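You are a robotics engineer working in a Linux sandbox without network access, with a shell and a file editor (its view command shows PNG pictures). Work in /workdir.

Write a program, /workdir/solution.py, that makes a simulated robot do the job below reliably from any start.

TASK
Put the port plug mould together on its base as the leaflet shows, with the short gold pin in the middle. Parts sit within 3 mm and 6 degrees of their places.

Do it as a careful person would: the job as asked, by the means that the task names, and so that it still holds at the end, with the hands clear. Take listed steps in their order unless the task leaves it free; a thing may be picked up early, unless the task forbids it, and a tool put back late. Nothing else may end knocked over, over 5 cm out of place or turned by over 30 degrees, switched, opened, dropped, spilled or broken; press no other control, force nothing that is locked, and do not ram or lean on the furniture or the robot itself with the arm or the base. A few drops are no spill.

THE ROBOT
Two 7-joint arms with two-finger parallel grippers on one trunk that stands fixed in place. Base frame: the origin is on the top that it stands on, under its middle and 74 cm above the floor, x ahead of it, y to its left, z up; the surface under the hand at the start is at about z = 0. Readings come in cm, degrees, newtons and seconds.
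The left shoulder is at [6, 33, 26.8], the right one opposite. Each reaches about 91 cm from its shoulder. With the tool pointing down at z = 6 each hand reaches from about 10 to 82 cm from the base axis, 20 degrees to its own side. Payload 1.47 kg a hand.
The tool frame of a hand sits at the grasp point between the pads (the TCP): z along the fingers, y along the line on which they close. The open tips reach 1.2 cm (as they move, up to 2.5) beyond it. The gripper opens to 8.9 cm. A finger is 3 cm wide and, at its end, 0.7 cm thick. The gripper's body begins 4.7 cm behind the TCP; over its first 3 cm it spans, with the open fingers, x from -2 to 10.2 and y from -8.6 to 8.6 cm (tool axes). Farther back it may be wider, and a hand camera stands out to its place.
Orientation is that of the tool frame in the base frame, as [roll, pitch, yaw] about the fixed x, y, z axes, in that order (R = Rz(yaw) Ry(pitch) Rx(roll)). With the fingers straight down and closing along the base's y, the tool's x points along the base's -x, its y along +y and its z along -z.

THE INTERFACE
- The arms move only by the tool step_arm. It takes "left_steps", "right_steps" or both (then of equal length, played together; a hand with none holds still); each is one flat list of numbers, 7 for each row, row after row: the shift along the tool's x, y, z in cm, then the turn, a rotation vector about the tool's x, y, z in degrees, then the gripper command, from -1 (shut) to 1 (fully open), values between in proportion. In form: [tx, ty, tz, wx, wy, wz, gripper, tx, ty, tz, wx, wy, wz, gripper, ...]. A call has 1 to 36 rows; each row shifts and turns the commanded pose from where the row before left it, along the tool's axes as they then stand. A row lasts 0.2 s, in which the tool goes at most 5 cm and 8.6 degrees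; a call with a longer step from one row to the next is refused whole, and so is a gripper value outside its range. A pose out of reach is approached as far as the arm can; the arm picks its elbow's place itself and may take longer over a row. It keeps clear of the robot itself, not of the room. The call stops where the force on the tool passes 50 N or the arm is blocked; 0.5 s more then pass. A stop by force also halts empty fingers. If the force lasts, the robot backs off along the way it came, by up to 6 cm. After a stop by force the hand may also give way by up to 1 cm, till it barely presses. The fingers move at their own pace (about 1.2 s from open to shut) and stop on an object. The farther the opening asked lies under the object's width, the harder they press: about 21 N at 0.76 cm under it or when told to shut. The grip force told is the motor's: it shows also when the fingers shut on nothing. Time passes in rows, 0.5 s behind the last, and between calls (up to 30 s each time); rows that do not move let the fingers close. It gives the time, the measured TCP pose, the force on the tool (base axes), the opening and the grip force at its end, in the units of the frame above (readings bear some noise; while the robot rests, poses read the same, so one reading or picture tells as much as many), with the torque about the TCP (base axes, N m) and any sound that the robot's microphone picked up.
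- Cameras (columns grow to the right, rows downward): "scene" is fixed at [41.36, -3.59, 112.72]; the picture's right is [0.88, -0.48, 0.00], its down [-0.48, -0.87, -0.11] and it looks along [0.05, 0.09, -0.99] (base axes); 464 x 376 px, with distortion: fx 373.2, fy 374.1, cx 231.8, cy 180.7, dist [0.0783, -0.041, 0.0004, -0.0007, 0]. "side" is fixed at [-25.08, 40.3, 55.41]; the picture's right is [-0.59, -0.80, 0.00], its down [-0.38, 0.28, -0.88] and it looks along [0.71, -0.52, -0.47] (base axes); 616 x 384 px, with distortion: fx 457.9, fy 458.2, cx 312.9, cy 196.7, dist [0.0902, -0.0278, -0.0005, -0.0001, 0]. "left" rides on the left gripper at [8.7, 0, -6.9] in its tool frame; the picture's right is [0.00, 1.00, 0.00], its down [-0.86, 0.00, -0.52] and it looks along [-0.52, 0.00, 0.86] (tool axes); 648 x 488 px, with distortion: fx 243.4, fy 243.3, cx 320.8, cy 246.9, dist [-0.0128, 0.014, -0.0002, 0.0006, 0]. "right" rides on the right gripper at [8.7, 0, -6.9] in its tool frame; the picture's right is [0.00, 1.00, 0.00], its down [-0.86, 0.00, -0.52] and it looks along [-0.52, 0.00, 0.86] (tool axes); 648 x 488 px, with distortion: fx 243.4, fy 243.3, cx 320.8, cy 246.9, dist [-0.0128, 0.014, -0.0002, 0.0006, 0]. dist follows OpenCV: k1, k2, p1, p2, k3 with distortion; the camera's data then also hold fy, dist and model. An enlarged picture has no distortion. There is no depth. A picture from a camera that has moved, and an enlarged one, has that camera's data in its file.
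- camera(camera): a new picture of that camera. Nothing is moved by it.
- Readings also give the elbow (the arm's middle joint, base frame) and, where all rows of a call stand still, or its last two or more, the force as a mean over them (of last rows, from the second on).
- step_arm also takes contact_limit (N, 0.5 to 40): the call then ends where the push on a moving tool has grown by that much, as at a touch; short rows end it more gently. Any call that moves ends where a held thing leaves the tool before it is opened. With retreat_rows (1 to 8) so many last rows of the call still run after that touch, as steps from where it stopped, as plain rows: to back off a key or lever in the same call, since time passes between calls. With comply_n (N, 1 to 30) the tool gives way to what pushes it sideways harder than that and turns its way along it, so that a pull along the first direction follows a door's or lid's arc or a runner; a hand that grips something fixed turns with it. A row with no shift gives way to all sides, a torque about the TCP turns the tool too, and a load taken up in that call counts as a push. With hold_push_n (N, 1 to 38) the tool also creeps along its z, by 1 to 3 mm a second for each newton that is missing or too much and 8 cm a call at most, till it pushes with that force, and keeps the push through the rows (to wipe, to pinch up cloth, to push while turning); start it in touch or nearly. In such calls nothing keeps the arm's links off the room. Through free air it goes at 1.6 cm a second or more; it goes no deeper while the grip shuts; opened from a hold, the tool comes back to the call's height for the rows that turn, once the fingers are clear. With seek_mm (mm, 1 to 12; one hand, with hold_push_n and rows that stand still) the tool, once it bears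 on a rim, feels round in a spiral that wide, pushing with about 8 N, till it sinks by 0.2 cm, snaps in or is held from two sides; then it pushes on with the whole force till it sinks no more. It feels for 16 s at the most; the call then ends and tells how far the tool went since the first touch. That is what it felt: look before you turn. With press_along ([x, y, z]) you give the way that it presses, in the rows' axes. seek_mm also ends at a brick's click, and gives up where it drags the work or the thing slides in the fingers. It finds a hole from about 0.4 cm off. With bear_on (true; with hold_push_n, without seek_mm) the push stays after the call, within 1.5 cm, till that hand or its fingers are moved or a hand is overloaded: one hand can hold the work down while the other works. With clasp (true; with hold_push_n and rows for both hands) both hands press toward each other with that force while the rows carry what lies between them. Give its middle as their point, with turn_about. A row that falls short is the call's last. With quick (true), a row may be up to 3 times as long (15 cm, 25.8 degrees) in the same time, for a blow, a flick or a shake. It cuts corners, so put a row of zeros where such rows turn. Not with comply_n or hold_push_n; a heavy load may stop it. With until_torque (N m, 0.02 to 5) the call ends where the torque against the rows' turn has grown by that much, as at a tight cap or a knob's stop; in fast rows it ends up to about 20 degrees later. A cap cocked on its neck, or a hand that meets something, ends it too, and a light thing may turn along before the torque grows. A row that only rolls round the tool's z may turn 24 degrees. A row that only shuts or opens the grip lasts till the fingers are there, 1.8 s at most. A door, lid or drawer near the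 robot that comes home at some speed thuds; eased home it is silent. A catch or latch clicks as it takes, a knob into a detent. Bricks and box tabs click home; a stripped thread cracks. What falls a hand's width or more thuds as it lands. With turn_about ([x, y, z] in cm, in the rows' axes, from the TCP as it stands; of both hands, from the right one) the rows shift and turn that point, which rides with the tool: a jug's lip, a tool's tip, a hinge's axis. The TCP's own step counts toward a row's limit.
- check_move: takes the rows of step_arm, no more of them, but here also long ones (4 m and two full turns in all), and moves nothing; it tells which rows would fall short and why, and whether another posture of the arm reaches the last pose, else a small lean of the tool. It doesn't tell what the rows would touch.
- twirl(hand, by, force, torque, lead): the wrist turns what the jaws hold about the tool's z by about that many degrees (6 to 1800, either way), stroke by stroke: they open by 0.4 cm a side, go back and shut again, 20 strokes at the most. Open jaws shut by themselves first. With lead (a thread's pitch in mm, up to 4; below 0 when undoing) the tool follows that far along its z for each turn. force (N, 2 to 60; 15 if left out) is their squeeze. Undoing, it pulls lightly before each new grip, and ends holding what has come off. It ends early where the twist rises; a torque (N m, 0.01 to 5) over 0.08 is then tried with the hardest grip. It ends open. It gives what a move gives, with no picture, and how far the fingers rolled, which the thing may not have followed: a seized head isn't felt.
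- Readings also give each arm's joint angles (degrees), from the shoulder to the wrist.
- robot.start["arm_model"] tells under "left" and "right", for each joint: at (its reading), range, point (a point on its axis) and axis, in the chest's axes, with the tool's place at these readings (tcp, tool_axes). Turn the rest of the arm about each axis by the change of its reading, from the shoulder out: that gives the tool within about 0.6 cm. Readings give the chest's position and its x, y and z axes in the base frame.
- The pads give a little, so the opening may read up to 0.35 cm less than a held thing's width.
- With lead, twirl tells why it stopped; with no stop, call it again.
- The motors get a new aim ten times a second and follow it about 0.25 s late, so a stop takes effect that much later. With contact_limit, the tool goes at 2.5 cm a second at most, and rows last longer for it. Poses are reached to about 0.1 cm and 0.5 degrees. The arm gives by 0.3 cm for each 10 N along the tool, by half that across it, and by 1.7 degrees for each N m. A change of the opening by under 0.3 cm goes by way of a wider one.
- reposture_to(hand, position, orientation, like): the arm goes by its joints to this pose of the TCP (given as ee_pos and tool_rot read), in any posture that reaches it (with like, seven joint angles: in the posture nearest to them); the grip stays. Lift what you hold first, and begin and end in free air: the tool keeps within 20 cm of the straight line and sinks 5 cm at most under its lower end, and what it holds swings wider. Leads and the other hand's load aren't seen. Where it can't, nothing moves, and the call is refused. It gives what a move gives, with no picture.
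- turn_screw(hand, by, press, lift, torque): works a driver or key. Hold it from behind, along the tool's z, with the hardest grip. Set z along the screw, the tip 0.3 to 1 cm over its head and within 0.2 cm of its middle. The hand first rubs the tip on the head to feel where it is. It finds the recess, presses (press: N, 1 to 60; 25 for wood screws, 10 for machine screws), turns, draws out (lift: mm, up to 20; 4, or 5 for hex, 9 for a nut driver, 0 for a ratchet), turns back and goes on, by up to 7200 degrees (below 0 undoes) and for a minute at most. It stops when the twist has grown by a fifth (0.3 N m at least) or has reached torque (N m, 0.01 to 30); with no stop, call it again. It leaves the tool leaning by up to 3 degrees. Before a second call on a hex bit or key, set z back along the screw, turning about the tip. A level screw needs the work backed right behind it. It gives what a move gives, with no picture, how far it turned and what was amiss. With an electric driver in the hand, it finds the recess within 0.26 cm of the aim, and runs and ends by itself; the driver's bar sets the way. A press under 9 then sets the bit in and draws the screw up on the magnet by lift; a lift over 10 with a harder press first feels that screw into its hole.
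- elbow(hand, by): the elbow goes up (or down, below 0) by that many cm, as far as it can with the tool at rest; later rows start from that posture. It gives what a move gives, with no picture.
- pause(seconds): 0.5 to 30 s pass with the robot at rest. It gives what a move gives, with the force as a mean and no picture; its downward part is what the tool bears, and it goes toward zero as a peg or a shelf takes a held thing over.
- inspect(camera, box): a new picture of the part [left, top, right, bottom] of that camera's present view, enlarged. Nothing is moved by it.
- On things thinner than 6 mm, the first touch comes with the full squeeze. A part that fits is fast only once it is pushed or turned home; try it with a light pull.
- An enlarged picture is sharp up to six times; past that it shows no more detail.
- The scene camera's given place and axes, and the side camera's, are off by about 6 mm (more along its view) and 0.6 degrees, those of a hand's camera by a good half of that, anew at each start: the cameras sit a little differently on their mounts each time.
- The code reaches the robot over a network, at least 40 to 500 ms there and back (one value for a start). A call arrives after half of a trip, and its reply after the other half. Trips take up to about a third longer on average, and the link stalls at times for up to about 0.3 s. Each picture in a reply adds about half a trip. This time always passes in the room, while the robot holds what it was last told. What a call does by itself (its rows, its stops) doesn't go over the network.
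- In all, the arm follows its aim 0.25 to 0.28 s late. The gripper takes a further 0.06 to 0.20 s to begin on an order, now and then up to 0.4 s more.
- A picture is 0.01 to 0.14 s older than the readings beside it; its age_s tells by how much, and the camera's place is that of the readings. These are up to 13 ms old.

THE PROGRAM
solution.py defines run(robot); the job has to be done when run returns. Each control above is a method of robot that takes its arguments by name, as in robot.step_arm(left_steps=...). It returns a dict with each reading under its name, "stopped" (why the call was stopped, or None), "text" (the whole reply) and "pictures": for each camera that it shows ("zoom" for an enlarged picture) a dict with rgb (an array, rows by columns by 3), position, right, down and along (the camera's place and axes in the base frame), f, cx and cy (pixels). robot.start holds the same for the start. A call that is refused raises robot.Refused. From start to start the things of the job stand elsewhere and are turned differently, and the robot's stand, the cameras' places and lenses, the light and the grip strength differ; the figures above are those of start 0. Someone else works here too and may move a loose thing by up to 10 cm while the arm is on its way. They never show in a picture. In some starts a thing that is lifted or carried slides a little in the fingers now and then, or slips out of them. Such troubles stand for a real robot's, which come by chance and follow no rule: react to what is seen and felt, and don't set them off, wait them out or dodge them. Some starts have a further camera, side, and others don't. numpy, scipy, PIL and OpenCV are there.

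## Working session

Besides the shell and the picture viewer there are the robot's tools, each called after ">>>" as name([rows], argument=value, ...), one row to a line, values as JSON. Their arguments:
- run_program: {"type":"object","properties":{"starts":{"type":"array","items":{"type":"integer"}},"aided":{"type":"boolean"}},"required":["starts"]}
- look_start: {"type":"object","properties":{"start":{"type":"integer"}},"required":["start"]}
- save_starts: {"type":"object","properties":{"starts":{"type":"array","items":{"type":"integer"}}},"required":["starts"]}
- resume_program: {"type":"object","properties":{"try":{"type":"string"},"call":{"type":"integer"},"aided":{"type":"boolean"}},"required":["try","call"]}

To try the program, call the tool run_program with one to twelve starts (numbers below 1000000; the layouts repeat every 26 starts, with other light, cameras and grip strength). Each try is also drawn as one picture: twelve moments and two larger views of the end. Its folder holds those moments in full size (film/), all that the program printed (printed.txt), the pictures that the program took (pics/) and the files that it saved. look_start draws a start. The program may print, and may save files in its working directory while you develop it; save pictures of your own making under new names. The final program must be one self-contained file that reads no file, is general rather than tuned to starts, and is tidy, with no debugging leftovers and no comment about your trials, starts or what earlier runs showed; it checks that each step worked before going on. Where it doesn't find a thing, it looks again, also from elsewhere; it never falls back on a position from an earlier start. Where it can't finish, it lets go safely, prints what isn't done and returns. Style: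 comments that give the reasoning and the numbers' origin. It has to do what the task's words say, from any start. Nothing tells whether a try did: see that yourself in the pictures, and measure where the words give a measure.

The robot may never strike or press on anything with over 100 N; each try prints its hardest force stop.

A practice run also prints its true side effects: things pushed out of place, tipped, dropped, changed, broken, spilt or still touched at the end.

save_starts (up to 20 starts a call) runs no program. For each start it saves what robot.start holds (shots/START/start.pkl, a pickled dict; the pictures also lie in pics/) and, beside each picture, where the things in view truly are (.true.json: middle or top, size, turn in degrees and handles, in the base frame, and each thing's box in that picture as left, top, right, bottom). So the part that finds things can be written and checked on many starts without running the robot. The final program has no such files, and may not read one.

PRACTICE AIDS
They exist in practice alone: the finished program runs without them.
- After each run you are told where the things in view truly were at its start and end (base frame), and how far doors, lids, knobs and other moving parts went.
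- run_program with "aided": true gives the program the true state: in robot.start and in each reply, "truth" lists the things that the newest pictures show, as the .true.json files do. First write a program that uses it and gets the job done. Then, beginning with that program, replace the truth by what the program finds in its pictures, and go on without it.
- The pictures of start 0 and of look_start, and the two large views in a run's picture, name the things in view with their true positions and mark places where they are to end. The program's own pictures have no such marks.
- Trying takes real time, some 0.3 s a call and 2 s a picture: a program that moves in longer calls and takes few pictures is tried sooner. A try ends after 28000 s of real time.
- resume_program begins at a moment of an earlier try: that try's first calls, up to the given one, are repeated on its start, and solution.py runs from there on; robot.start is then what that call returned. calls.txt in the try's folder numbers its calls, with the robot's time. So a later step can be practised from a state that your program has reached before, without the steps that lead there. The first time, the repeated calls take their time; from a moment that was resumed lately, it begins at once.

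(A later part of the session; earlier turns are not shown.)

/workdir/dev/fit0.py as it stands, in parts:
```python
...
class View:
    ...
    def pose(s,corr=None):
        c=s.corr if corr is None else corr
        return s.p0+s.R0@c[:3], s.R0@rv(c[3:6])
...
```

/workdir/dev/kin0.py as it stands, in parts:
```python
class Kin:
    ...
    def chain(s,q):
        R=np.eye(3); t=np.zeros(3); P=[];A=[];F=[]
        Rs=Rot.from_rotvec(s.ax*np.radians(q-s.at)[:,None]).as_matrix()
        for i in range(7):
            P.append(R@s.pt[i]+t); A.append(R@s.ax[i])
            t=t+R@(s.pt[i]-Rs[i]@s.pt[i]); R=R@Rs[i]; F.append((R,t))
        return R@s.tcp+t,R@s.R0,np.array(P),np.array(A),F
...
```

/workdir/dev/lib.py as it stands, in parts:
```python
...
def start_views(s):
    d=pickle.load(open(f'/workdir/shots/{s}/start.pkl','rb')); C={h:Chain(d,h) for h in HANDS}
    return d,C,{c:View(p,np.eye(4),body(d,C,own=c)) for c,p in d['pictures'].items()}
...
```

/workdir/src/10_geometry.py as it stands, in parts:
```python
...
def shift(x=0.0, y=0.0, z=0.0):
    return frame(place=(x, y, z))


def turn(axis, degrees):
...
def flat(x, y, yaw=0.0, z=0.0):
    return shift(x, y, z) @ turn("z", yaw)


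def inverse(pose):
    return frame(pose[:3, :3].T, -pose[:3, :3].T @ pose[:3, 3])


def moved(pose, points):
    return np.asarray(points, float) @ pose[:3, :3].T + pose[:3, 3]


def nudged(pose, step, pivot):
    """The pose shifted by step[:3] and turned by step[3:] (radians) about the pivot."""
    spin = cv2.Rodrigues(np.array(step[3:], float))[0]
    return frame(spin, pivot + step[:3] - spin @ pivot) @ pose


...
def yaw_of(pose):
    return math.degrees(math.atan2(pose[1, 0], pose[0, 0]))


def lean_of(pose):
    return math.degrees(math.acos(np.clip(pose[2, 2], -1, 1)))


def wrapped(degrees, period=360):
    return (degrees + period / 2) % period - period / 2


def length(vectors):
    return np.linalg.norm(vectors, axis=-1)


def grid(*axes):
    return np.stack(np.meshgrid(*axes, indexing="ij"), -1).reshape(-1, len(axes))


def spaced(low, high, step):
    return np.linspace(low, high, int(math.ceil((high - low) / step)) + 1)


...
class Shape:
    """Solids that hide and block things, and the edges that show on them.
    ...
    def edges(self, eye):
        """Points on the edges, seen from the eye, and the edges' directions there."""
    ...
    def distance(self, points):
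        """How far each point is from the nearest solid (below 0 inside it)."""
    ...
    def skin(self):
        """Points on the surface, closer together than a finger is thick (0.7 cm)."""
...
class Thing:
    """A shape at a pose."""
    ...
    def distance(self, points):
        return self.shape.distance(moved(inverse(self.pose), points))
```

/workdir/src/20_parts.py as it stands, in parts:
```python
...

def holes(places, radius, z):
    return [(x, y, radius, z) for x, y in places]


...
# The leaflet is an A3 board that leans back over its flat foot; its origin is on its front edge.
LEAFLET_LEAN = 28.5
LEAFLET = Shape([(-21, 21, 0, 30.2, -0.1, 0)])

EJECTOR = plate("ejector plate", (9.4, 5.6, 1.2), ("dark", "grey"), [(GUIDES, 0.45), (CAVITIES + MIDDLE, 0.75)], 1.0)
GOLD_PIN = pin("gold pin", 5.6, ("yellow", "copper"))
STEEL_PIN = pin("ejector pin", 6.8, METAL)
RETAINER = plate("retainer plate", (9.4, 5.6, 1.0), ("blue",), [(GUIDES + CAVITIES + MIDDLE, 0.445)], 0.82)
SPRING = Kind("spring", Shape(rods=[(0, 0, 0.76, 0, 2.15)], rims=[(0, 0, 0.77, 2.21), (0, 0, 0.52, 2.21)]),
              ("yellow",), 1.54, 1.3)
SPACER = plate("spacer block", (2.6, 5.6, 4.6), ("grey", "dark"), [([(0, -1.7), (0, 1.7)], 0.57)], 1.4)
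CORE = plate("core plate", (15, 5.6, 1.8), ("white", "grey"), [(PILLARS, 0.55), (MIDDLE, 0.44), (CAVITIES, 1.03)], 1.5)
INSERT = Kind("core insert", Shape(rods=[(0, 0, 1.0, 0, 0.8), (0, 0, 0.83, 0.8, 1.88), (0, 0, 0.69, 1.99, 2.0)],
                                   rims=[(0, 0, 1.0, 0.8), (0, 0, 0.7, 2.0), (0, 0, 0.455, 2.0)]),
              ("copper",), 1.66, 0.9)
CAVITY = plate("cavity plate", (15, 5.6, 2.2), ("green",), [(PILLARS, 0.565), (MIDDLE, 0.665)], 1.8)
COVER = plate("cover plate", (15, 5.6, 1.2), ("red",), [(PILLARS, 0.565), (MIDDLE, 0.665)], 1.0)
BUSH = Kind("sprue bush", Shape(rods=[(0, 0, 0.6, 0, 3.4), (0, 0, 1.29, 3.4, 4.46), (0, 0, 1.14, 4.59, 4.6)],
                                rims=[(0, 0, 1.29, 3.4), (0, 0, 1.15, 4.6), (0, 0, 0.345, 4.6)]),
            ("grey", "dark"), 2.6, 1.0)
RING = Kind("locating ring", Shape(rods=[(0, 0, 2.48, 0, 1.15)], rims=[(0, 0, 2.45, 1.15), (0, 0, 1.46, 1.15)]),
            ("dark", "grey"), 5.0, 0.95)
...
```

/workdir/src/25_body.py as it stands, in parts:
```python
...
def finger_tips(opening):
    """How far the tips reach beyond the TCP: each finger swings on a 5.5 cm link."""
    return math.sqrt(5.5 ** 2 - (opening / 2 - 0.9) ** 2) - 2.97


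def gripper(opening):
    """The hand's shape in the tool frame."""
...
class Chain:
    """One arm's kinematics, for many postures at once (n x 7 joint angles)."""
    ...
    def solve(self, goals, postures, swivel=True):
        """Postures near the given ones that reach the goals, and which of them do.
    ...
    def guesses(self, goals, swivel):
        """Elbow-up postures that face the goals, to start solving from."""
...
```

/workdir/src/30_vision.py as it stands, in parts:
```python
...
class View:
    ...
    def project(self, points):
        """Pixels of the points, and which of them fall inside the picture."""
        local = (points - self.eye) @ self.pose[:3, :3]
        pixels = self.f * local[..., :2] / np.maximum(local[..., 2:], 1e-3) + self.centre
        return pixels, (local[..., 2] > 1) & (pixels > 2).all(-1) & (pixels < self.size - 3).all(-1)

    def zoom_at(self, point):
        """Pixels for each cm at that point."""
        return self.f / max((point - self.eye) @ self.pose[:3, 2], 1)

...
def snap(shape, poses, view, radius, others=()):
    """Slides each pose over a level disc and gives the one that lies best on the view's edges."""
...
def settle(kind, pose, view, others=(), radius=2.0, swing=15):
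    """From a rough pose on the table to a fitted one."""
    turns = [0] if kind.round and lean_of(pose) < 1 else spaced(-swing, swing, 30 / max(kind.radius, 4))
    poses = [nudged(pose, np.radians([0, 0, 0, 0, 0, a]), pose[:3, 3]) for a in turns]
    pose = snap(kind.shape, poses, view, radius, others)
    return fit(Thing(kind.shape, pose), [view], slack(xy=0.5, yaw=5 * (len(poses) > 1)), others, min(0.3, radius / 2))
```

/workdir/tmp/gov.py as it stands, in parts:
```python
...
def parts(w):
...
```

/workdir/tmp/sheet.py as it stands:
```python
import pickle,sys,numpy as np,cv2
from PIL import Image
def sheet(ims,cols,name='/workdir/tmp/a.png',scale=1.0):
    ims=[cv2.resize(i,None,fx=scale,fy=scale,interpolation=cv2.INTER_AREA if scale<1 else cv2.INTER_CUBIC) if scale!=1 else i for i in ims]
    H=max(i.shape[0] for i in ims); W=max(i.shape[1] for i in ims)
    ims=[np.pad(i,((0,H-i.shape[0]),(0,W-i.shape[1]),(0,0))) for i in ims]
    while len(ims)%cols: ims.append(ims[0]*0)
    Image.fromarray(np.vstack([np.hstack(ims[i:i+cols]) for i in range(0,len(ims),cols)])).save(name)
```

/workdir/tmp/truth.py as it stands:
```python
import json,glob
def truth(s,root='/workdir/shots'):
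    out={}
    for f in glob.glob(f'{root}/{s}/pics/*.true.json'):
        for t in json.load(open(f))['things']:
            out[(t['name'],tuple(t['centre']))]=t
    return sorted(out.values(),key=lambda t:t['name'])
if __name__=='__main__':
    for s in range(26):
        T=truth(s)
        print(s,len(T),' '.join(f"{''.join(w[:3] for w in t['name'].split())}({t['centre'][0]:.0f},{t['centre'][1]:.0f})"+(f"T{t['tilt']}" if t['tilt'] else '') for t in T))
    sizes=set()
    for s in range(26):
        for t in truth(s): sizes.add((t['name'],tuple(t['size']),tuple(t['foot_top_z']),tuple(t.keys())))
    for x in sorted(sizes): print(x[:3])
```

View /workdir/tmp/a.png

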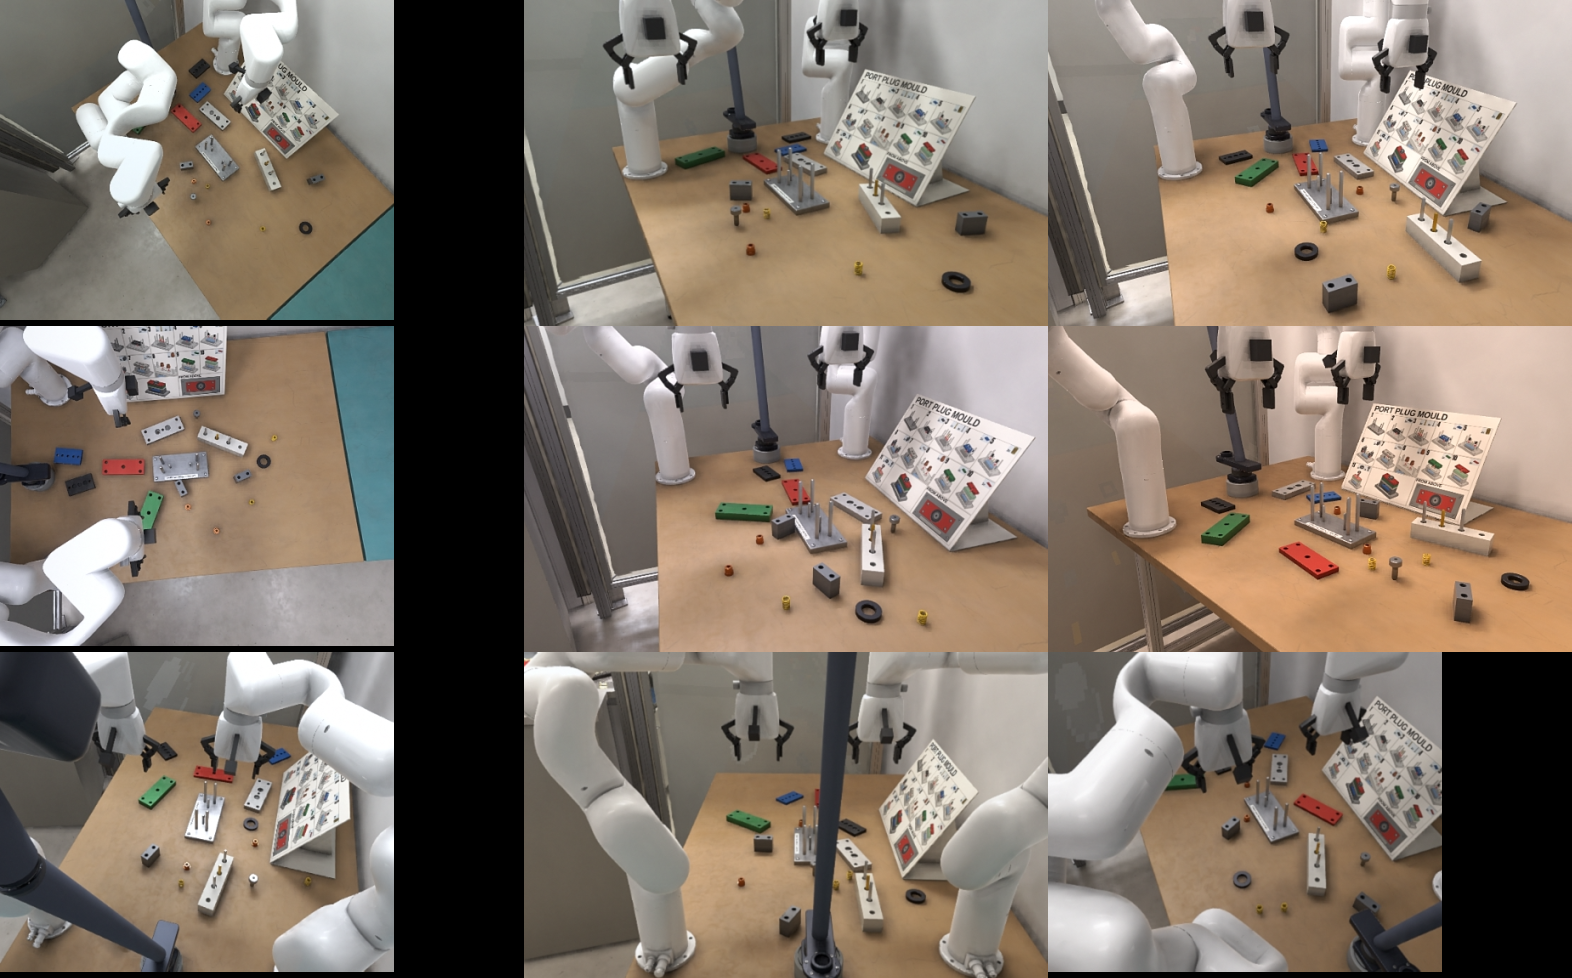

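```bash
cd /workdir; sed -i 's/\bslack(/freedom(/g' src/30_vision.py tmp/t4.py tmp/t5.py tmp/t8.py
python3 - <<'E'
p='/workdir/src/20_parts.py'; s=open(p).read()
s=s.replace('''LEAFLET_LEAN = 28.5
LEAFLET = Shape([(-21, 21, 0, 30.2, -0.1, 0)])
''','''LEAFLET = Shape([(-21, 21, 0, 30.2, -0.1, 0)])
LEAFLET_STANCE = shift(z=0.25) @ turn("x", 90 - 28.8)
LEAFLET_FOOT = Shape([(-21, 21, 0, 18.5, 0, 0.25)])
# The base is screwed to the table. In its frame, with y toward the leaflet, the top runs between
# these corners; the wall rises behind the high y, and a partition beyond the low x.
TABLE_LOW, TABLE_HIGH = np.array([-61.5, -39.4]), np.array([61.5, 49.2])
''')
s=s.replace('''def holes(places''','''class Part(Thing):
    def __init__(self, kind, pose):
        super().__init__(kind.shape, pose)
        self.kind = kind

    @property
    def upright(self):
        return lean_of(self.pose) < 10


def holes(places''',1)
open(p,'w').write(s)
E
cat > src/40_plan.py <<'E'


# ---------------------------------------------------------------------------
# Planning: ways for one arm that keep clear of the room, the robot and the parts
# ---------------------------------------------------------------------------

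DOWN = turn("y", 180)
CARRY_HEIGHT = 14.5    # loads and finger tips travel 3 cm over the pillars


class Space:
    """What one arm must keep clear of. Its gaps are what is left over the margins, in cm."""

    def __init__(self, chain, table, room, other_arm, things):
        self.chain, self.to_table = chain, inverse(table)
        self.room, self.other_arm = room, other_arm
        self.mould = Thing(Shape([(-10, 10, -5, 5, 0, 13)]), table)
        self.tall = [thing for thing in things if moved(thing.pose, thing.shape.corners())[:, 2].max() > 5]
        self.loose = np.vstack([moved(thing.pose, thing.shape.skin()) for thing in things])
        # The leaflet and the mast get 1.2 cm, for what is not known of their places; the other arm gets 3.
        balls = [np.insert(moved(thing.pose, thing.shape.skin()), 3, 1.2, axis=1) for thing in room]
        balls += [MAST.balls + (0, 0, 0, 1.2), other_arm[0].shape.balls + (0, 0, 0, 3)]
        balls.append(np.insert(moved(other_arm[1].pose, other_arm[1].shape.corners()), 3, 5, axis=1))
        self.balls = np.vstack(balls)

    def _walls(self, points):
        local = moved(self.to_table, points)
        return np.minimum(TABLE_HIGH[1] - local[..., 1], local[..., 0] - TABLE_LOW[0])

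    def arm_gaps(self, postures, hand):
        link, radii = self.chain.link_of, self.chain.radii
        centres = self.chain.balls(postures)
        moving = centres[:, link >= 2]
        gaps = [self._walls(moving) - 1.5, moving[..., 2] - 6, self.mould.distance(moving) - 1.5]
        gaps += [thing.distance(moving) - 1.5 for thing in self.room + self.tall]
        gaps += [thing.distance(moving) - 3 for thing in self.other_arm]
        gaps = (np.min(gaps, 0) - radii[link >= 2]).min(1)
        # The wrist and the hand against the same arm's foot and shoulder.
        near, far = link <= 2, link >= 5
        apart = length(centres[:, near, None] - centres[:, None, far]) - radii[near, None] - radii[far]
        tools = self.chain.tools(postures)
        to_hand = hand.distance((centres[:, link <= 3] - tools[:, None, :3, 3]) @ tools[:, :3, :3]) - radii[link <= 3]
        return np.min([gaps, apart.min((1, 2)) - 1, to_hand.min(1) - 1.5], 0)

    def hand_gaps(self, tools, hand, margin):
        """The margin is the one to keep from the parts. Gaps over 2 cm all read 2."""
        corners = hand.corners()
        placed = corners @ tools[:, :3, :3].transpose(0, 2, 1) + tools[:, None, :3, 3]
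        gaps = np.minimum(self._walls(placed).min(1) - 1.5, 2)
        # The tips may come close to the table, so it only counts once they would touch.
        gaps[placed[..., 2].min(1) < 0.1] = -1
        balls = np.vstack([self.balls, np.insert(self.loose, 3, margin, axis=1)])
        reach = balls[:, 3:] + 2
        within = ((balls[:, :3] > placed.min((0, 1)) - reach) & (balls[:, :3] < placed.max((0, 1)) + reach)).all(1)
        balls, reach = balls[within], reach[within]
        for i, tool in enumerate(tools):
            local = (balls[:, :3] - tool[:3, 3]) @ tool[:3, :3]
            close = ((local > corners.min(0) - reach) & (local < corners.max(0) + reach)).all(1)
            if close.any():
                gaps[i] = min(gaps[i], (hand.distance(local[close]) - balls[close, 3]).min())
        return gaps

    def gaps(self, postures, hand, margin):
        return np.minimum(self.arm_gaps(postures, hand), self.hand_gaps(self.chain.tools(postures), hand, margin))

    def route(self, start, goal, hand, chance):
        """Postures to pass, with straight joint moves between them; None if there is no way."""
        ends = np.array([start, goal])
        # An end that is already inside a margin only asks that the way gets no worse than that.
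        arm_floor = min(0, self.arm_gaps(ends, hand).min() - 0.2)
        hand_floor = min(0, self.hand_gaps(self.chain.tools(ends), hand, 2).min() - 0.2)
        lowest = min(CARRY_HEIGHT - 1, self._lowest(ends, hand).min() - 0.5)

        def free(postures):
            good = (self._lowest(postures, hand) > lowest) & (self.arm_gaps(postures, hand) > arm_floor)
            if good.any():
                good[good] = self.hand_gaps(self.chain.tools(postures[good]), hand, 2) > hand_floor
            return good

        def joined(a, b):
            way = np.linspace(a, b, 3 + int(np.abs((b - a) * JOINT_SWEEP).sum() / 3))
            return free(way[::4]).all() and free(way).all()

        if joined(start, goal):
            return [goal]
        # Otherwise grow a tree from each end toward random postures near the straight move.
        trees = ([(start, None)], [(goal, None)])
        for spread in np.repeat((0.3, 0.6, 1, 1.5, 2), 2):
            vias = start + chance.random((40, 1)) * (goal - start) + chance.normal(size=(40, 7)) * JOINT_SPREAD * spread
            vias = np.clip(vias, self.chain.range[:, 0] + 12, self.chain.range[:, 1] - 12)
            for via in vias[free(vias)][:12]:
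                nodes = [min(tree, key=lambda node: length((node[0] - via) * JOINT_SWEEP)) for tree in trees]
                links = [next((node for node in (tree[0], near) if joined(node[0], via)), None)
                         for tree, near in zip(trees, nodes)]
                if all(links):
                    return self._branch(links[0])[::-1][1:] + [via] + self._branch(links[1])
                for tree, node in zip(trees, links):
                    if node:
                        tree.append((via, node))
        return None

    @staticmethod
    def _branch(node):
        return [node[0]] + (Space._branch(node[1]) if node[1] else [])

    def _lowest(self, postures, hand):
        tools = self.chain.tools(postures)
        return (tools[:, 2, :3] @ hand.corners().T).min(1) + tools[:, 2, 3]

    def postures(self, tools, hand, now):
        """Postures that reach the tool poses, as (cost, which pose, posture), the best first."""
        swivels = np.repeat((0, 20, -20, 45, -45, 75, -75), len(tools))
        which = np.tile(np.arange(len(tools)), 7)
        found, good = self.chain.solve(tools[which], self.chain.guesses(tools[which], swivels), swivel=False)
        # The arm is straight at 23 degrees of its fourth joint, and the wrist at 0 of its sixth.
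        good &= (found[:, 3] > 36) & (np.abs(found[:, 5]) > 12) & (np.abs(found[:, 6]) < 155)
        if not good.any():
            return []
        found, which = found[good], which[good]
        gaps = self.arm_gaps(found, hand)
        costs = (np.abs(found[:, 2]) / 40 + np.abs(found[:, 4]) / 120 + np.maximum(np.abs(found[:, 6]) - 100, 0) / 25
                 + np.maximum(55 - found[:, 3], 0) / 10 + np.maximum(found[:, 3] - 155, 0) / 10
                 + np.maximum(3 - gaps, 0) + np.abs((found - now) * JOINT_SWEEP).sum(1) / 150)
        return [(costs[i], which[i], found[i]) for i in np.argsort(costs) if gaps[i] > 0]

    def follow(self, posture, tools, hand):
        """The posture after the tool has passed these poses, or None if the arm can't or would touch."""
        way = [posture]
        for tool in tools:
            found, good = self.chain.solve(tool[None], [way[-1]])
            if not good[0] or found[0, 3] < 33:
                return None
            way.append(found[0])
        return way[-1] if self.arm_gaps(np.array(way), hand).min() > 0 else None


# Roughly how far each joint swings the hand, in cm for a degree; and how widely to try it for a way round.
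JOINT_SWEEP = np.array([1.0, 1.0, 0.7, 0.8, 0.4, 0.4, 0.2])
JOINT_SPREAD = np.array([20, 20, 25, 25, 20, 20, 30])


class Grip:
    """A tool pose that holds a part between the pads, and how wide it is there."""

    def __init__(self, tool, width, seats=True):
        self.tool, self.width = tool, width
        self.seats = seats    # whether the part can be put into the mould from this grip


class Visit:
    """A checked way for a hand to a grip: to the high posture, then straight down to it."""

    def __init__(self, cost, hand, grip, opening, high, posture):
        self.cost, self.hand, self.grip, self.opening = cost, hand, grip, opening
        self.high, self.posture = high, posture


def laden(hand, part, tool):
    """The hand's shape with a box round the part that it holds at that tool pose."""
    corners = moved(inverse(tool) @ part.pose, part.shape.corners())
    return Shape(np.vstack([hand.boxes, [np.column_stack([corners.min(0), corners.max(0)])]]))


def pinch(middle, top, deepest, yaw, tilt, width):
    """The tool pose whose pads reach down to deepest, and touch a part evenly about its middle."""
    tool = turn("z", yaw) @ DOWN @ turn("y", tilt)
    pad = moved(tool, grid(spaced(-1.6, 1.6, 0.1), [0], finger_tips(width) - spaced(0, 4, 0.1)))
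    rise = deepest - pad[:, 2].min()
    touching = pad[pad[:, 2] + rise <= top]
    return shift(*(middle[:2] - touching[:, :2].mean(0)), rise) @ tool


def grips(part, tilt):
    """The ways to hold a standing part, with the hand leaning by tilt about the pads' line."""
    kind, middle = part.kind, part.pose[:3, 3]
    top = middle[2] + kind.height
    # A leaning pad touches with a corner only, so it goes deeper where the part allows.
    deepest = top - min(kind.bite + abs(tilt) / 45 * (kind is not INSERT), kind.height - 0.18)
    if kind.round:
        ways = [(yaw, kind.width) for yaw in range(0, 360, 15)]
    else:
        ways = [(yaw_of(part.pose) + yaw, kind.width) for yaw in (0, 180)]
        if kind is SPACER:
            ways += [(yaw + 90, 2.6) for yaw, _ in ways]
    return [Grip(pinch(middle, top, deepest, yaw, tilt, width), width, tilt == 0 and width == kind.width)
            for yaw, width in ways]


def best_visit(space, hand, now, part, choices, margin=0.25, plays=(0.75, 0.45)):
    """The best of the grips that this hand can come down to and leave with the part, or None.

    plays are the gaps to try between each open pad and the part.
    """
    best = None
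    for width, play in itertools.product({grip.width for grip in choices}, plays):
        opening = min(width + 2 * play, FULL_OPENING)
        shape = gripper(opening)
        usable = [grip for grip in choices if grip.width == width]
        tools = np.array([grip.tool for grip in usable])
        gaps = np.minimum(space.hand_gaps(tools, shape, margin), space.hand_gaps(tools, gripper(width), margin))
        usable, tools, gaps = list(itertools.compress(usable, gaps > 0)), tools[gaps > 0], gaps[gaps > 0]
        if not usable:
            continue
        options = [(cost + 2 * max(1 - gaps[i], 0) + 4 * (plays[0] - play), usable[i], posture)
                   for cost, i, posture in space.postures(tools, shape, now)]
        for cost, grip, posture in sorted(options, key=lambda option: option[0])[:20]:
            if best and cost > best.cost:
                break
            for line in ways_up(part, grip):
                # Straight up, a part stays within its own outline; on a slant it needs checking.
                swept = shape if length(line[-1, :2, 3] - grip.tool[:2, 3]) < 0.1 else laden(shape, part, grip.tool)
                high = space.follow(posture, line[3::4], shape)
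                if high is not None and space.hand_gaps(line, swept, margin).min() > 0:
                    best = Visit(cost, hand, grip, opening, line[-1], high)
                    break
    return best


def ways_up(part, grip):
    """Lines from the grip up to carrying height: plumb, then slanting back along a leaning hand."""
    corners = np.vstack([moved(part.pose, part.shape.corners()), moved(grip.tool, gripper(grip.width).corners())])
    rise = max(CARRY_HEIGHT - corners[:, 2].min(), 5)
    back = -grip.tool[:2, 2]
    for slant in (0, 0.6, 1.3) if length(back) > 0.1 else (0,):
        yield np.array([shift(*(back * slant * up), up) @ grip.tool for up in np.linspace(0, rise, 17)[1:]])
E
cat >> dev/lib.py <<'E'
NAMES={'cavity plate':CAVITY,'core insert':INSERT,'core plate':CORE,'cover plate':COVER,'ejector pin':STEEL_PIN,'ejector plate':EJECTOR,'locating ring':RING,'retainer plate':RETAINER,'return spring':SPRING,'spacer block':SPACER,'sprue bush':BUSH,'sprue puller':GOLD_PIN}
def true_parts(T):
    return [Part(NAMES[t['name']],flat(*t['centre'][:2],t['yaw'],t['foot_top_z'][0])) for t in T if t['name'] in NAMES]
E
python3 - <<'E'
exec(open('/workdir/dev/lib.py').read())
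for t in truth(0)[:16]: print(t)
E
```

```text
{'name': 'cavity plate', 'centre': [71.9, 5.9, 1.1], 'size': [15.0, 5.6, 2.2], 'yaw': -174.0, 'tilt': 0, 'foot_top_z': [0.0, 2.2], 'box': [263, 287, 300, 341]}
{'name': 'core insert', 'centre': [14.2, 4.9, 1.0], 'size': [2.0, 2.0, 2.0], 'yaw': 92.0, 'tilt': 0, 'foot_top_z': [0.0, 2.0]}
{'name': 'core insert', 'centre': [26.8, 5.9, 1.0], 'size': [2.0, 2.0, 2.0], 'yaw': -73.0, 'tilt': 0, 'foot_top_z': [0.0, 2.0], 'box': [250, 79, 266, 96]}
{'name': 'core plate', 'centre': [67.3, -15.5, 0.9], 'size': [15.0, 5.6, 1.8], 'yaw': 177.0, 'tilt': 0, 'foot_top_z': [0.0, 1.8], 'box': [163, 271, 199, 319]}
{'name': 'cover plate', 'centre': [69.2, -3.9, 0.6], 'size': [15.0, 5.6, 1.2], 'yaw': 166.0, 'tilt': 0, 'foot_top_z': [0.0, 1.2], 'box': [226, 278, 256, 330]}
{'name': 'ejector pin', 'centre': [31.8, -12.8, 6.0], 'size': [1.4, 1.4, 6.8], 'yaw': 175.0, 'tilt': 0, 'foot_top_z': [2.6, 9.4], 'box': [89, 122, 130, 136]}
{'name': 'ejector pin', 'centre': [22.8, -11.9, 6.0], 'size': [1.4, 1.4, 6.8], 'yaw': 175.0, 'tilt': 0, 'foot_top_z': [2.6, 9.4], 'box': [46, 24, 104, 50]}
{'name': 'ejector plate', 'centre': [85.1, -6.8, 0.6], 'size': [9.4, 5.6, 1.2], 'yaw': 89.0, 'tilt': 0, 'foot_top_z': [0.0, 1.2], 'box': [223, 340, 259, 358]}
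{'name': 'locating ring', 'centre': [41.2, 15.7, 0.6], 'size': [5.0, 5.0, 1.1], 'yaw': -108.0, 'tilt': 0, 'foot_top_z': [0.0, 1.1], 'box': [312, 172, 341, 202]}
{'name': 'retainer plate', 'centre': [62.7, 23.4, 0.5], 'size': [9.4, 5.6, 1.0], 'yaw': 152.0, 'tilt': 0, 'foot_top_z': [0.0, 1.0], 'box': [338, 262, 383, 304]}
{'name': 'return spring', 'centre': [41.2, -11.8, 1.2], 'size': [1.6, 1.5, 2.3], 'yaw': -92.0, 'tilt': 0, 'foot_top_z': [0.0, 2.3], 'box': [156, 182, 172, 194]}
{'name': 'return spring', 'centre': [32.4, 3.0, 1.2], 'size': [1.6, 1.5, 2.3], 'yaw': 7.0, 'tilt': 0, 'foot_top_z': [0.0, 2.3], 'box': [237, 125, 250, 138]}
{'name': 'spacer block', 'centre': [25.4, -28.8, 2.3], 'size': [2.6, 5.6, 4.6], 'yaw': -53.0, 'tilt': 0, 'foot_top_z': [0.0, 4.6], 'box': [-24, 41, 27, 95]}
{'name': 'spacer block', 'centre': [51.0, -12.2, 2.3], 'size': [2.6, 5.6, 4.6], 'yaw': -47.0, 'tilt': 0, 'foot_top_z': [0.0, 4.6], 'box': [152, 222, 198, 261]}
{'name': 'sprue bush', 'centre': [31.4, 8.1, 2.3], 'size': [2.6, 2.6, 4.6], 'yaw': -138.0, 'tilt': 0, 'foot_top_z': [0.0, 4.6], 'box': [263, 115, 284, 136]}
{'name': 'sprue puller', 'centre': [27.3, -12.4, 5.4], 'size': [1.4, 1.4, 5.6], 'yaw': 175.0, 'tilt': 0, 'foot_top_z': [2.6, 8.2], 'box': [80, 82, 118, 95]}
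```

```bash
cd /workdir; cat > tmp/t10.py <<'E'
exec(open('/workdir/dev/lib.py').read())
B=pickle.load(open('tmp/bases.pkl','rb')); Lf=pickle.load(open('tmp/leaf.pkl','rb'))
PARK=np.array([15.,0,0,55,0,115,0])
def setup(s):
    d=pickle.load(open(f'shots/{s}/start.pkl','rb')); C={h:Chain(d,h) for h in HANDS}
    table=B[s] if (inverse(B[s])@Lf[s])[1,3]>0 else B[s]@turn('z',180)
    lp=flat(*Lf[s][:2,3],yaw_of(Lf[s])); room=[Thing(LEAFLET,lp@LEAFLET_STANCE),Thing(LEAFLET_FOOT,lp),Thing(MAST)]
    parts=true_parts(truth(s)); g=[p for p in parts if p.kind is GOLD_PIN][0]
    rack=Part(RACK,g.pose@shift(0,0,-2.6)@shift(-2.25 if 0 else 0,0,0)); rack.shape=Shape([(-11.3,11.3,-2.22,2.22,0,4)])
    return d,C,table,room,parts,rack
def space(C,h,table,room,things):
    o=HANDS[h=='left']; q=PARK[None]
    return Space(C[h].__class__ and C[h],table,room,[Thing(Shape(balls=np.c_[C[o].balls(q)[0],C[o].radii])),Thing(gripper(8.8),C[o].tools(q)[0])],things)
if __name__=='__main__':
  for s in map(int,sys.argv[1:]):
    t=time.time(); d,C,table,room,parts,rack=setup(s); placed=[]; txt=''
    for kind,x,z in STEPS:
        part=[p for p in parts if p.kind is kind][0]; parts.remove(part)
        things=parts+placed+[rack,Thing(BASE.shape,table)]
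        seat=Part(kind,table@shift(x,0,z)); res={}; sres={}
        S={h:space(C,h,table,room,things) for h in HANDS}
        for h in HANDS:
            ch=[g for g in grips(seat,0) if g.seats and (abs(wrapped(yaw_of(g.tool)-yaw_of(table),180))<8)]
            for g in ch: g.tool=nudged(g.tool,np.radians([0,0,0,0,0,-wrapped(yaw_of(g.tool)-yaw_of(table),180)]),g.tool[:3,3])
            sres[h]=best_visit(S[h],h,PARK,seat,ch,margin=0.05,plays=(0.4,))
        for tilt in (0,15,-15,30,-30,45,60):
            for h in HANDS:
                v=best_visit(S[h],h,PARK,part,grips(part,tilt))
                if v: res[h]=v
            if res: break
        direct=[h for h in res if res[h].grip.seats and sres[h]]
        if not all(sres.values()): txt+=f' [{kind.name} seat only {[h for h in sres if sres[h]]}]'
        if not direct: txt+=f' <{kind.name}({part.pose[0,3]:.0f},{part.pose[1,3]:.0f},{wrapped(yaw_of(part.pose),180):.0f}) '+(f'tilt {tilt} {list(res)}' if res else 'NONE')+'>'
        placed.append(seat)
    print(s,txt,round(time.time()-t),flush=True)
E
export OMP_NUM_THREADS=1; timeout 500 python3 tmp/t10.py 0 1
```

```text
0  [ejector plate seat only []] <ejector plate(85,-7,89) NONE> [retainer plate seat only []] <retainer plate(63,23,-28) tilt 0 ['left']> <cavity plate(72,6,6) tilt 15 ['left', 'right']> 4
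1  [ejector plate seat only []] <ejector plate(3,-16,-77) NONE> [retainer plate seat only []] <retainer plate(4,14,-16) tilt 45 ['right']> <spring(72,-0,-4) tilt 15 ['left', 'right']> <spring(53,-6,-15) tilt 15 ['left', 'right']> <spacer block(64,28,26) tilt 0 ['left']> <spacer block(74,-13,1) tilt 15 ['right']> 6
```

```bash
cd /workdir; export OMP_NUM_THREADS=1; cat > tmp/t11.py <<'E'
__name__='x'; exec(open('/workdir/tmp/t10.py').read())
d,C,table,room,parts,rack=setup(0)
placed=[Thing(BASE.shape)]
for kind,x,z in STEPS:
    seat=Part(kind,shift(x,0,z)); pts=np.vstack([moved(t.pose,t.shape.skin()) for t in placed])
    for g in grips(seat,0):
        if abs(wrapped(yaw_of(g.tool),180))<1 and g.seats:
            H=gripper(g.width+0.8); loc=moved(inverse(g.tool),pts)
            print(kind.name,x,round(yaw_of(g.tool)),g.tool[:3,3],np.array([Shape([b]).distance(loc).min() for b in H.boxes]).round(1))
    placed.append(seat)
# near parts
d,C,table,room,parts,rack=setup(1)
part=[p for p in parts if p.kind is EJECTOR][0]; parts.remove(part); rng=np.random.default_rng(0)
for h in HANDS:
  S=space(C,h,table,room,parts+[rack,Thing(BASE.shape,table)])
  for tilt in (0,15,-15,30,-30,45):
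    for g in grips(part,tilt):
        H=gripper(7); T=np.tile(g.tool,(300,1,1)); q0=C[h].guesses(T,0)+rng.normal(size=(300,7))*[40,30,60,20,90,60,60]
        q,ok=C[h].solve(T,q0); q=q[ok]
        if len(q):
            G=S.arm_gaps(q,H); k=G.argmax(); print(h,tilt,round(yaw_of(g.tool)),S.hand_gaps(T[:1],H,0.25),ok.sum(),G[k].round(1),q[k].round(0))
E
python3 tmp/t11.py
```

```text
ejector plate 0 180 [-0.     0.     3.991] [0.5 1.4 3.8 4.1 0.5 1.4 3.8 4.1 3.5 3.  3.9 1.  1.2 1.1 2. ]
ejector plate 0 0 [ 0.    -0.     3.991] [0.5 1.4 3.8 4.1 0.5 1.4 3.8 4.1 3.5 3.  3.9 1.  1.2 1.1 2. ]
gold pin 0 180 [-0.     0.     8.606] [2.  3.2 4.2 4.3 2.  3.2 4.2 4.3 4.4 5.9 8.2 5.6 5.8 4.6 4.3]
gold pin 0 0 [ 0.    -0.     8.606] [2.  3.2 4.2 4.3 2.  3.2 4.2 4.3 4.4 5.9 8.2 5.6 5.8 4.6 4.3]
ejector pin -2.0 180 [-2.     0.     9.806] [0.5 1.6 2.3 2.7 0.5 1.6 2.3 2.7 3.8 6.4 9.1 7.2 7.  6.4 6.4]
ejector pin -2.0 0 [-2.    -0.     9.806] [0.5 1.6 2.3 2.7 0.5 1.6 2.3 2.7 3.8 6.4 9.1 6.8 7.  5.6 4.9]
ejector pin 2.0 180 [2.    0.    9.806] [0.5 1.6 2.3 2.7 0.5 1.6 2.3 2.7 3.8 6.4 9.1 6.8 7.  5.6 4.9]
ejector pin 2.0 0 [ 2.    -0.     9.806] [0.5 1.6 2.3 2.7 0.5 1.6 2.3 2.7 3.8 6.4 9.1 7.2 7.  6.4 6.4]
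retainer plate 0 180 [-0.     0.     5.171] [0.5 1.7 3.1 3.1 0.5 1.7 3.1 3.1 0.7 3.4 4.9 2.2 2.4 1.5 2.2]
retainer plate 0 0 [ 0.    -0.     5.171] [0.5 1.7 3.1 3.1 0.5 1.7 3.1 3.1 0.7 3.4 4.9 2.2 2.4 1.5 2.2]
spring -3.7 180 [-3.679  0.     7.178] [0.4 1.1 0.5 0.5 0.4 1.1 0.5 0.5 0.7 3.7 6.5 5.7 4.4 5.7 6.2]
spring -3.7 0 [-3.721  0.     7.178] [0.4 1.1 0.5 0.5 0.4 1.1 0.5 0.5 0.7 3.7 6.5 4.3 4.7 3.2 2.3]
spring 3.7 180 [3.721 0.    7.178] [0.4 1.1 0.5 0.5 0.4 1.1 0.5 0.5 0.7 3.7 6.5 4.3 4.7 3.2 2.3]
spring 3.7 0 [3.679 0.    7.178] [0.4 1.1 0.5 0.5 0.4 1.1 0.5 0.5 0.7 3.7 6.5 5.7 4.4 5.7 6.2]
spacer block -6.2 180 [-6.2    0.     6.991] [1.  1.7 1.3 1.3 1.  1.7 1.3 1.3 0.5 3.5 6.3 5.2 5.  7.8 8.6]
spacer block -6.2 0 [-6.2   -0.     6.991] [1.  1.7 1.3 1.3 1.  1.7 1.3 1.3 0.5 3.5 6.3 5.2 5.  4.5 2.4]
spacer block 6.2 180 [6.2   0.    6.991] [1.  1.7 1.3 1.3 1.  1.7 1.3 1.3 0.5 3.5 6.3 5.2 5.  4.5 2.4]
spacer block 6.2 0 [ 6.2   -0.     6.991] [1.  1.7 1.3 1.3 1.  1.7 1.3 1.3 0.5 3.5 6.3 5.2 5.  7.8 8.6]
core plate 0 180 [-0.     0.     8.691] [2.8 3.5 3.5 4.3 2.8 3.5 3.5 4.3 4.2 6.  8.3 5.7 5.9 4.6 4.4]
core plate 0 0 [ 0.    -0.     8.691] [2.8 3.5 3.5 4.3 2.8 3.5 3.5 4.3 4.2 6.  8.3 5.7 5.9 4.6 4.4]
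core insert -2.0 180 [-2.    0.   10.83] [ 0.3  1.2  2.5  3.3  0.3  1.2  2.5  3.3  4.7  7.4 10.1  8.1  8.   7.3  7.2]
core insert -2.0 0 [-2.   -0.   10.83] [ 0.3  1.2  2.5  3.3  0.3  1.2  2.5  3.3  4.7  7.4 10.1  7.8  8.   6.6  5.9]
core insert 2.0 180 [ 2.    0.   10.83] [ 0.3  1.2  2.5  3.3  0.3  1.2  2.5  3.3  4.7  7.4 10.1  7.8  8.   6.6  5.9]
core insert 2.0 0 [ 2.   -0.   10.83] [ 0.3  1.2  2.5  3.3  0.3  1.2  2.5  3.3  4.7  7.4 10.1  8.1  8.   7.3  7.2]
cavity plate 0 180 [-0.     0.    10.591] [ 0.7  1.8  4.2  5.4  0.7  1.8  4.2  5.4  5.7  7.7 10.1  7.6  7.8  6.5  6.1]
cavity plate 0 0 [ 0.    -0.    10.591] [ 0.7  1.8  4.2  5.4  0.7  1.8  4.2  5.4  5.7  7.7 10.1  7.6  7.8  6.5  6.1]
cover plate 0 180 [-0.     0.    12.591] [ 0.5  1.7  4.1  5.6  0.5  1.7  4.1  5.6  7.1  9.5 12.1  9.6  9.8  8.5  8. ]
cover plate 0 0 [ 0.    -0.    12.591] [ 0.5  1.7  4.1  5.6  0.5  1.7  4.1  5.6  7.1  9.5 12.1  9.6  9.8  8.5  8. ]
sprue bush 0 180 [-0.     0.    14.115] [ 0.2  1.1  3.9  5.4  0.2  1.1  3.9  5.4  7.4 10.4 13.2 10.9 11.1  9.7  9.1]
sprue bush 0 0 [ 0.    -0.    14.115] [ 0.2  1.1  3.9  5.4  0.2  1.1  3.9  5.4  7.4 10.4 13.2 10.9 11.1  9.7  9.1]
locating ring 0 180 [ 0.     0.    13.892] [ 0.4  1.5  3.5  4.8  0.4  1.5  3.5  4.8  6.   9.  11.8  9.8  9.9  9.5  8.9]
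locating ring 0 0 [-0.    -0.    13.892] [ 0.4  1.5  3.5  4.8  0.4  1.5  3.5  4.8  6.   9.  11.8  9.8  9.9  9.5  8.9]
left 0 103 [0.201] 165 -3.1 [  55.   29.   38.  123.  -30.   37. -143.]
left 0 -77 [-1.746] 257 -3.1 [ 94.  23.  -1. 125.   1.  32.  16.]
left 15 103 [0.33] 135 -9.4 [ 112.   73.  -53.   59. -129.  -84.  -11.]
left 15 -77 [0.417] 239 1.6 [ 58.  23.  32. 134. -52.  18.  58.]
left -15 103 [-1.669] 251 1.6 [  66.   21.   24.  135.  -46.   16. -126.]
left -15 -77 [-3.835] 260 -9.4 [  84.   65.   19.   55.  167.  -76. -158.]
left 30 103 [-1.993] 115 -9.6 [  73.   44.   22.   90.   -8.   78. -160.]
left 30 -77 [-0.145] 236 -4.1 [131.  24. -34. 147.  -4. -15.  29.]
left -30 103 [-2.119] 259 -4.1 [ -49.  -24.  145.  147.   -5.  -15. -150.]
left -30 -77 [-5.102] 246 -9.6 [105.  44. -19.  90.  19.  80.   2.]
left 45 103 [-5.849] 120 -11.3 [ 118.  107. -119.   59.  107.  148.  161.]
left 45 -77 [-3.246] 209 -6.6 [ -7. -53. 117. 135. 152.  17. -92.]
right 0 103 [0.201] 8 2.0 [-162.  -36.  -79.  167.  116.  -40. -105.]
right 0 -77 [2.] 5 -1.2 [   6.   -6.   87.  159. -164.  -22.  -24.]
right 15 103 [2.] 2 -0.2 [  93.  -16.   -6.  172. -165.  -10.  149.]
right 15 -77 [2.] 57 1.6 [-122.   28. -127.  173.   32.   46.  155.]
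right -15 103 [-1.669] 93 1.6 [162. -56. -80. 169. -61.  69.  41.]
right -15 -77 [2.] 7 -2.3 [  94.  -16.   -6.  172. -167.  -10.  -27.]
right 30 -77 [-0.145] 36 -4.1 [ 29. -17.  76. 161.  18.  56. 163.]
right -30 103 [-2.119] 230 -4.1 [110.  -5. -10. 161.  -2.  53.  -0.]
right 45 -77 [-3.246] 51 -6.6 [167.  23. -62. 148.  18.  70. 161.]
```

```bash
cd /workdir; export OMP_NUM_THREADS=1; cat > tmp/t12.py <<'E'
exec(open('/workdir/dev/lib.py').read())
B=pickle.load(open('tmp/bases.pkl','rb'))
ims=[]; rows=[]
def mast(r): return Shape(rods=[(0,0,r,3,55)],rims=[(0,0,r,3)])
for s,c in [(3,'scene'),(3,'side'),(16,'side'),(16,'scene'),(25,'scene'),(0,'scene'),(1,'side'),(14,'side'),(12,'scene'),(22,'scene'),(24,'side'),(18,'scene')]:
    d,C,V=start_views(s); v=V[c]; v.blockers=v.blockers[1:]
    m=np.eye(4); f=settle(BASE,B[s],v); 
    if f.share>0.55: fit(Thing(BASE.shape,B[s]),[v],freedom(0.05,0.02,0,0.1),reach=1.5,mount=m)
    T=shift(0,0,11)@turn('y',-15); p=snap(mast(1.7),[shift(0,0,11)@turn('y',-a) for a in range(0,30,2)],v,0.6)
    F=fit(Thing(mast(1.7),p),[v],freedom(0.4,0,4,0),reach=0.8)
    print(s,c,F.pose[:3,3],F.pose[:3,2],round(F.share,2),F.count)
    S=3; im=cv2.resize(v.rgb,None,fx=S,fy=S,interpolation=cv2.INTER_CUBIC)
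    P=np.vstack([Shape(MAST.boxes.reshape(-1,6),rims=[(0,0,5.2,0),(0,0,5.2,5.5)]).edges(v.eye)[0],moved(F.pose,mast(1.7).edges(moved(inverse(F.pose),v.eye))[0])])
    for u in (v.project(P)[0]+.5)*S: cv2.circle(im,(int(u[0]),int(u[1])),2,(255,0,255),-1)
    u=(v.project(np.array([0,0,14.]))[0]*S).astype(int); h=int(22*v.zoom_at(np.array([0,0,14.]))*S); im=cv2.copyMakeBorder(im,900,900,900,900,0); u+=900
    ims.append(cv2.resize(im[max(0,u[1]-h):u[1]+h,max(0,u[0]-h):u[0]+h],(400,400),interpolation=cv2.INTER_AREA))
sheet(ims,4)
E
python3 tmp/t12.py
```

```text
3 scene [-0.541 -0.062 11.   ] [-0.26  -0.007  0.966] 0.54 39
3 side [ 0.215 -0.375 11.   ] [-0.264  0.003  0.965] 0.49 45
16 side [-0.357  0.4   11.   ] [-0.235  0.011  0.972] 0.47 38
16 scene [-0.034  0.543 11.   ] [-0.277 -0.01   0.961] 0.52 33
25 scene [-0.494  0.22  11.   ] [-0.254 -0.004  0.967] 0.47 30
0 scene [ 0.418  0.397 11.   ] [-0.064 -0.007  0.998] 0.57 37
1 side [-0.348 -0.298 11.   ] [-0.109 -0.009  0.994] 0.48 27
14 side [ 0.343  0.339 11.   ] [-0.178 -0.01   0.984] 0.38 24
12 scene [-0.385  0.306 11.   ] [-0.24   0.032  0.97 ] 0.77 48
22 scene [ 0.  0. 11.] [0. 0. 1.] 0.0 0
24 side [ 0.258  0.383 11.   ] [-0.223  0.019  0.975] 0.68 41
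18 scene [ 0.339  0.31  11.   ] [-0.243  0.002  0.97 ] 0.77 35
```

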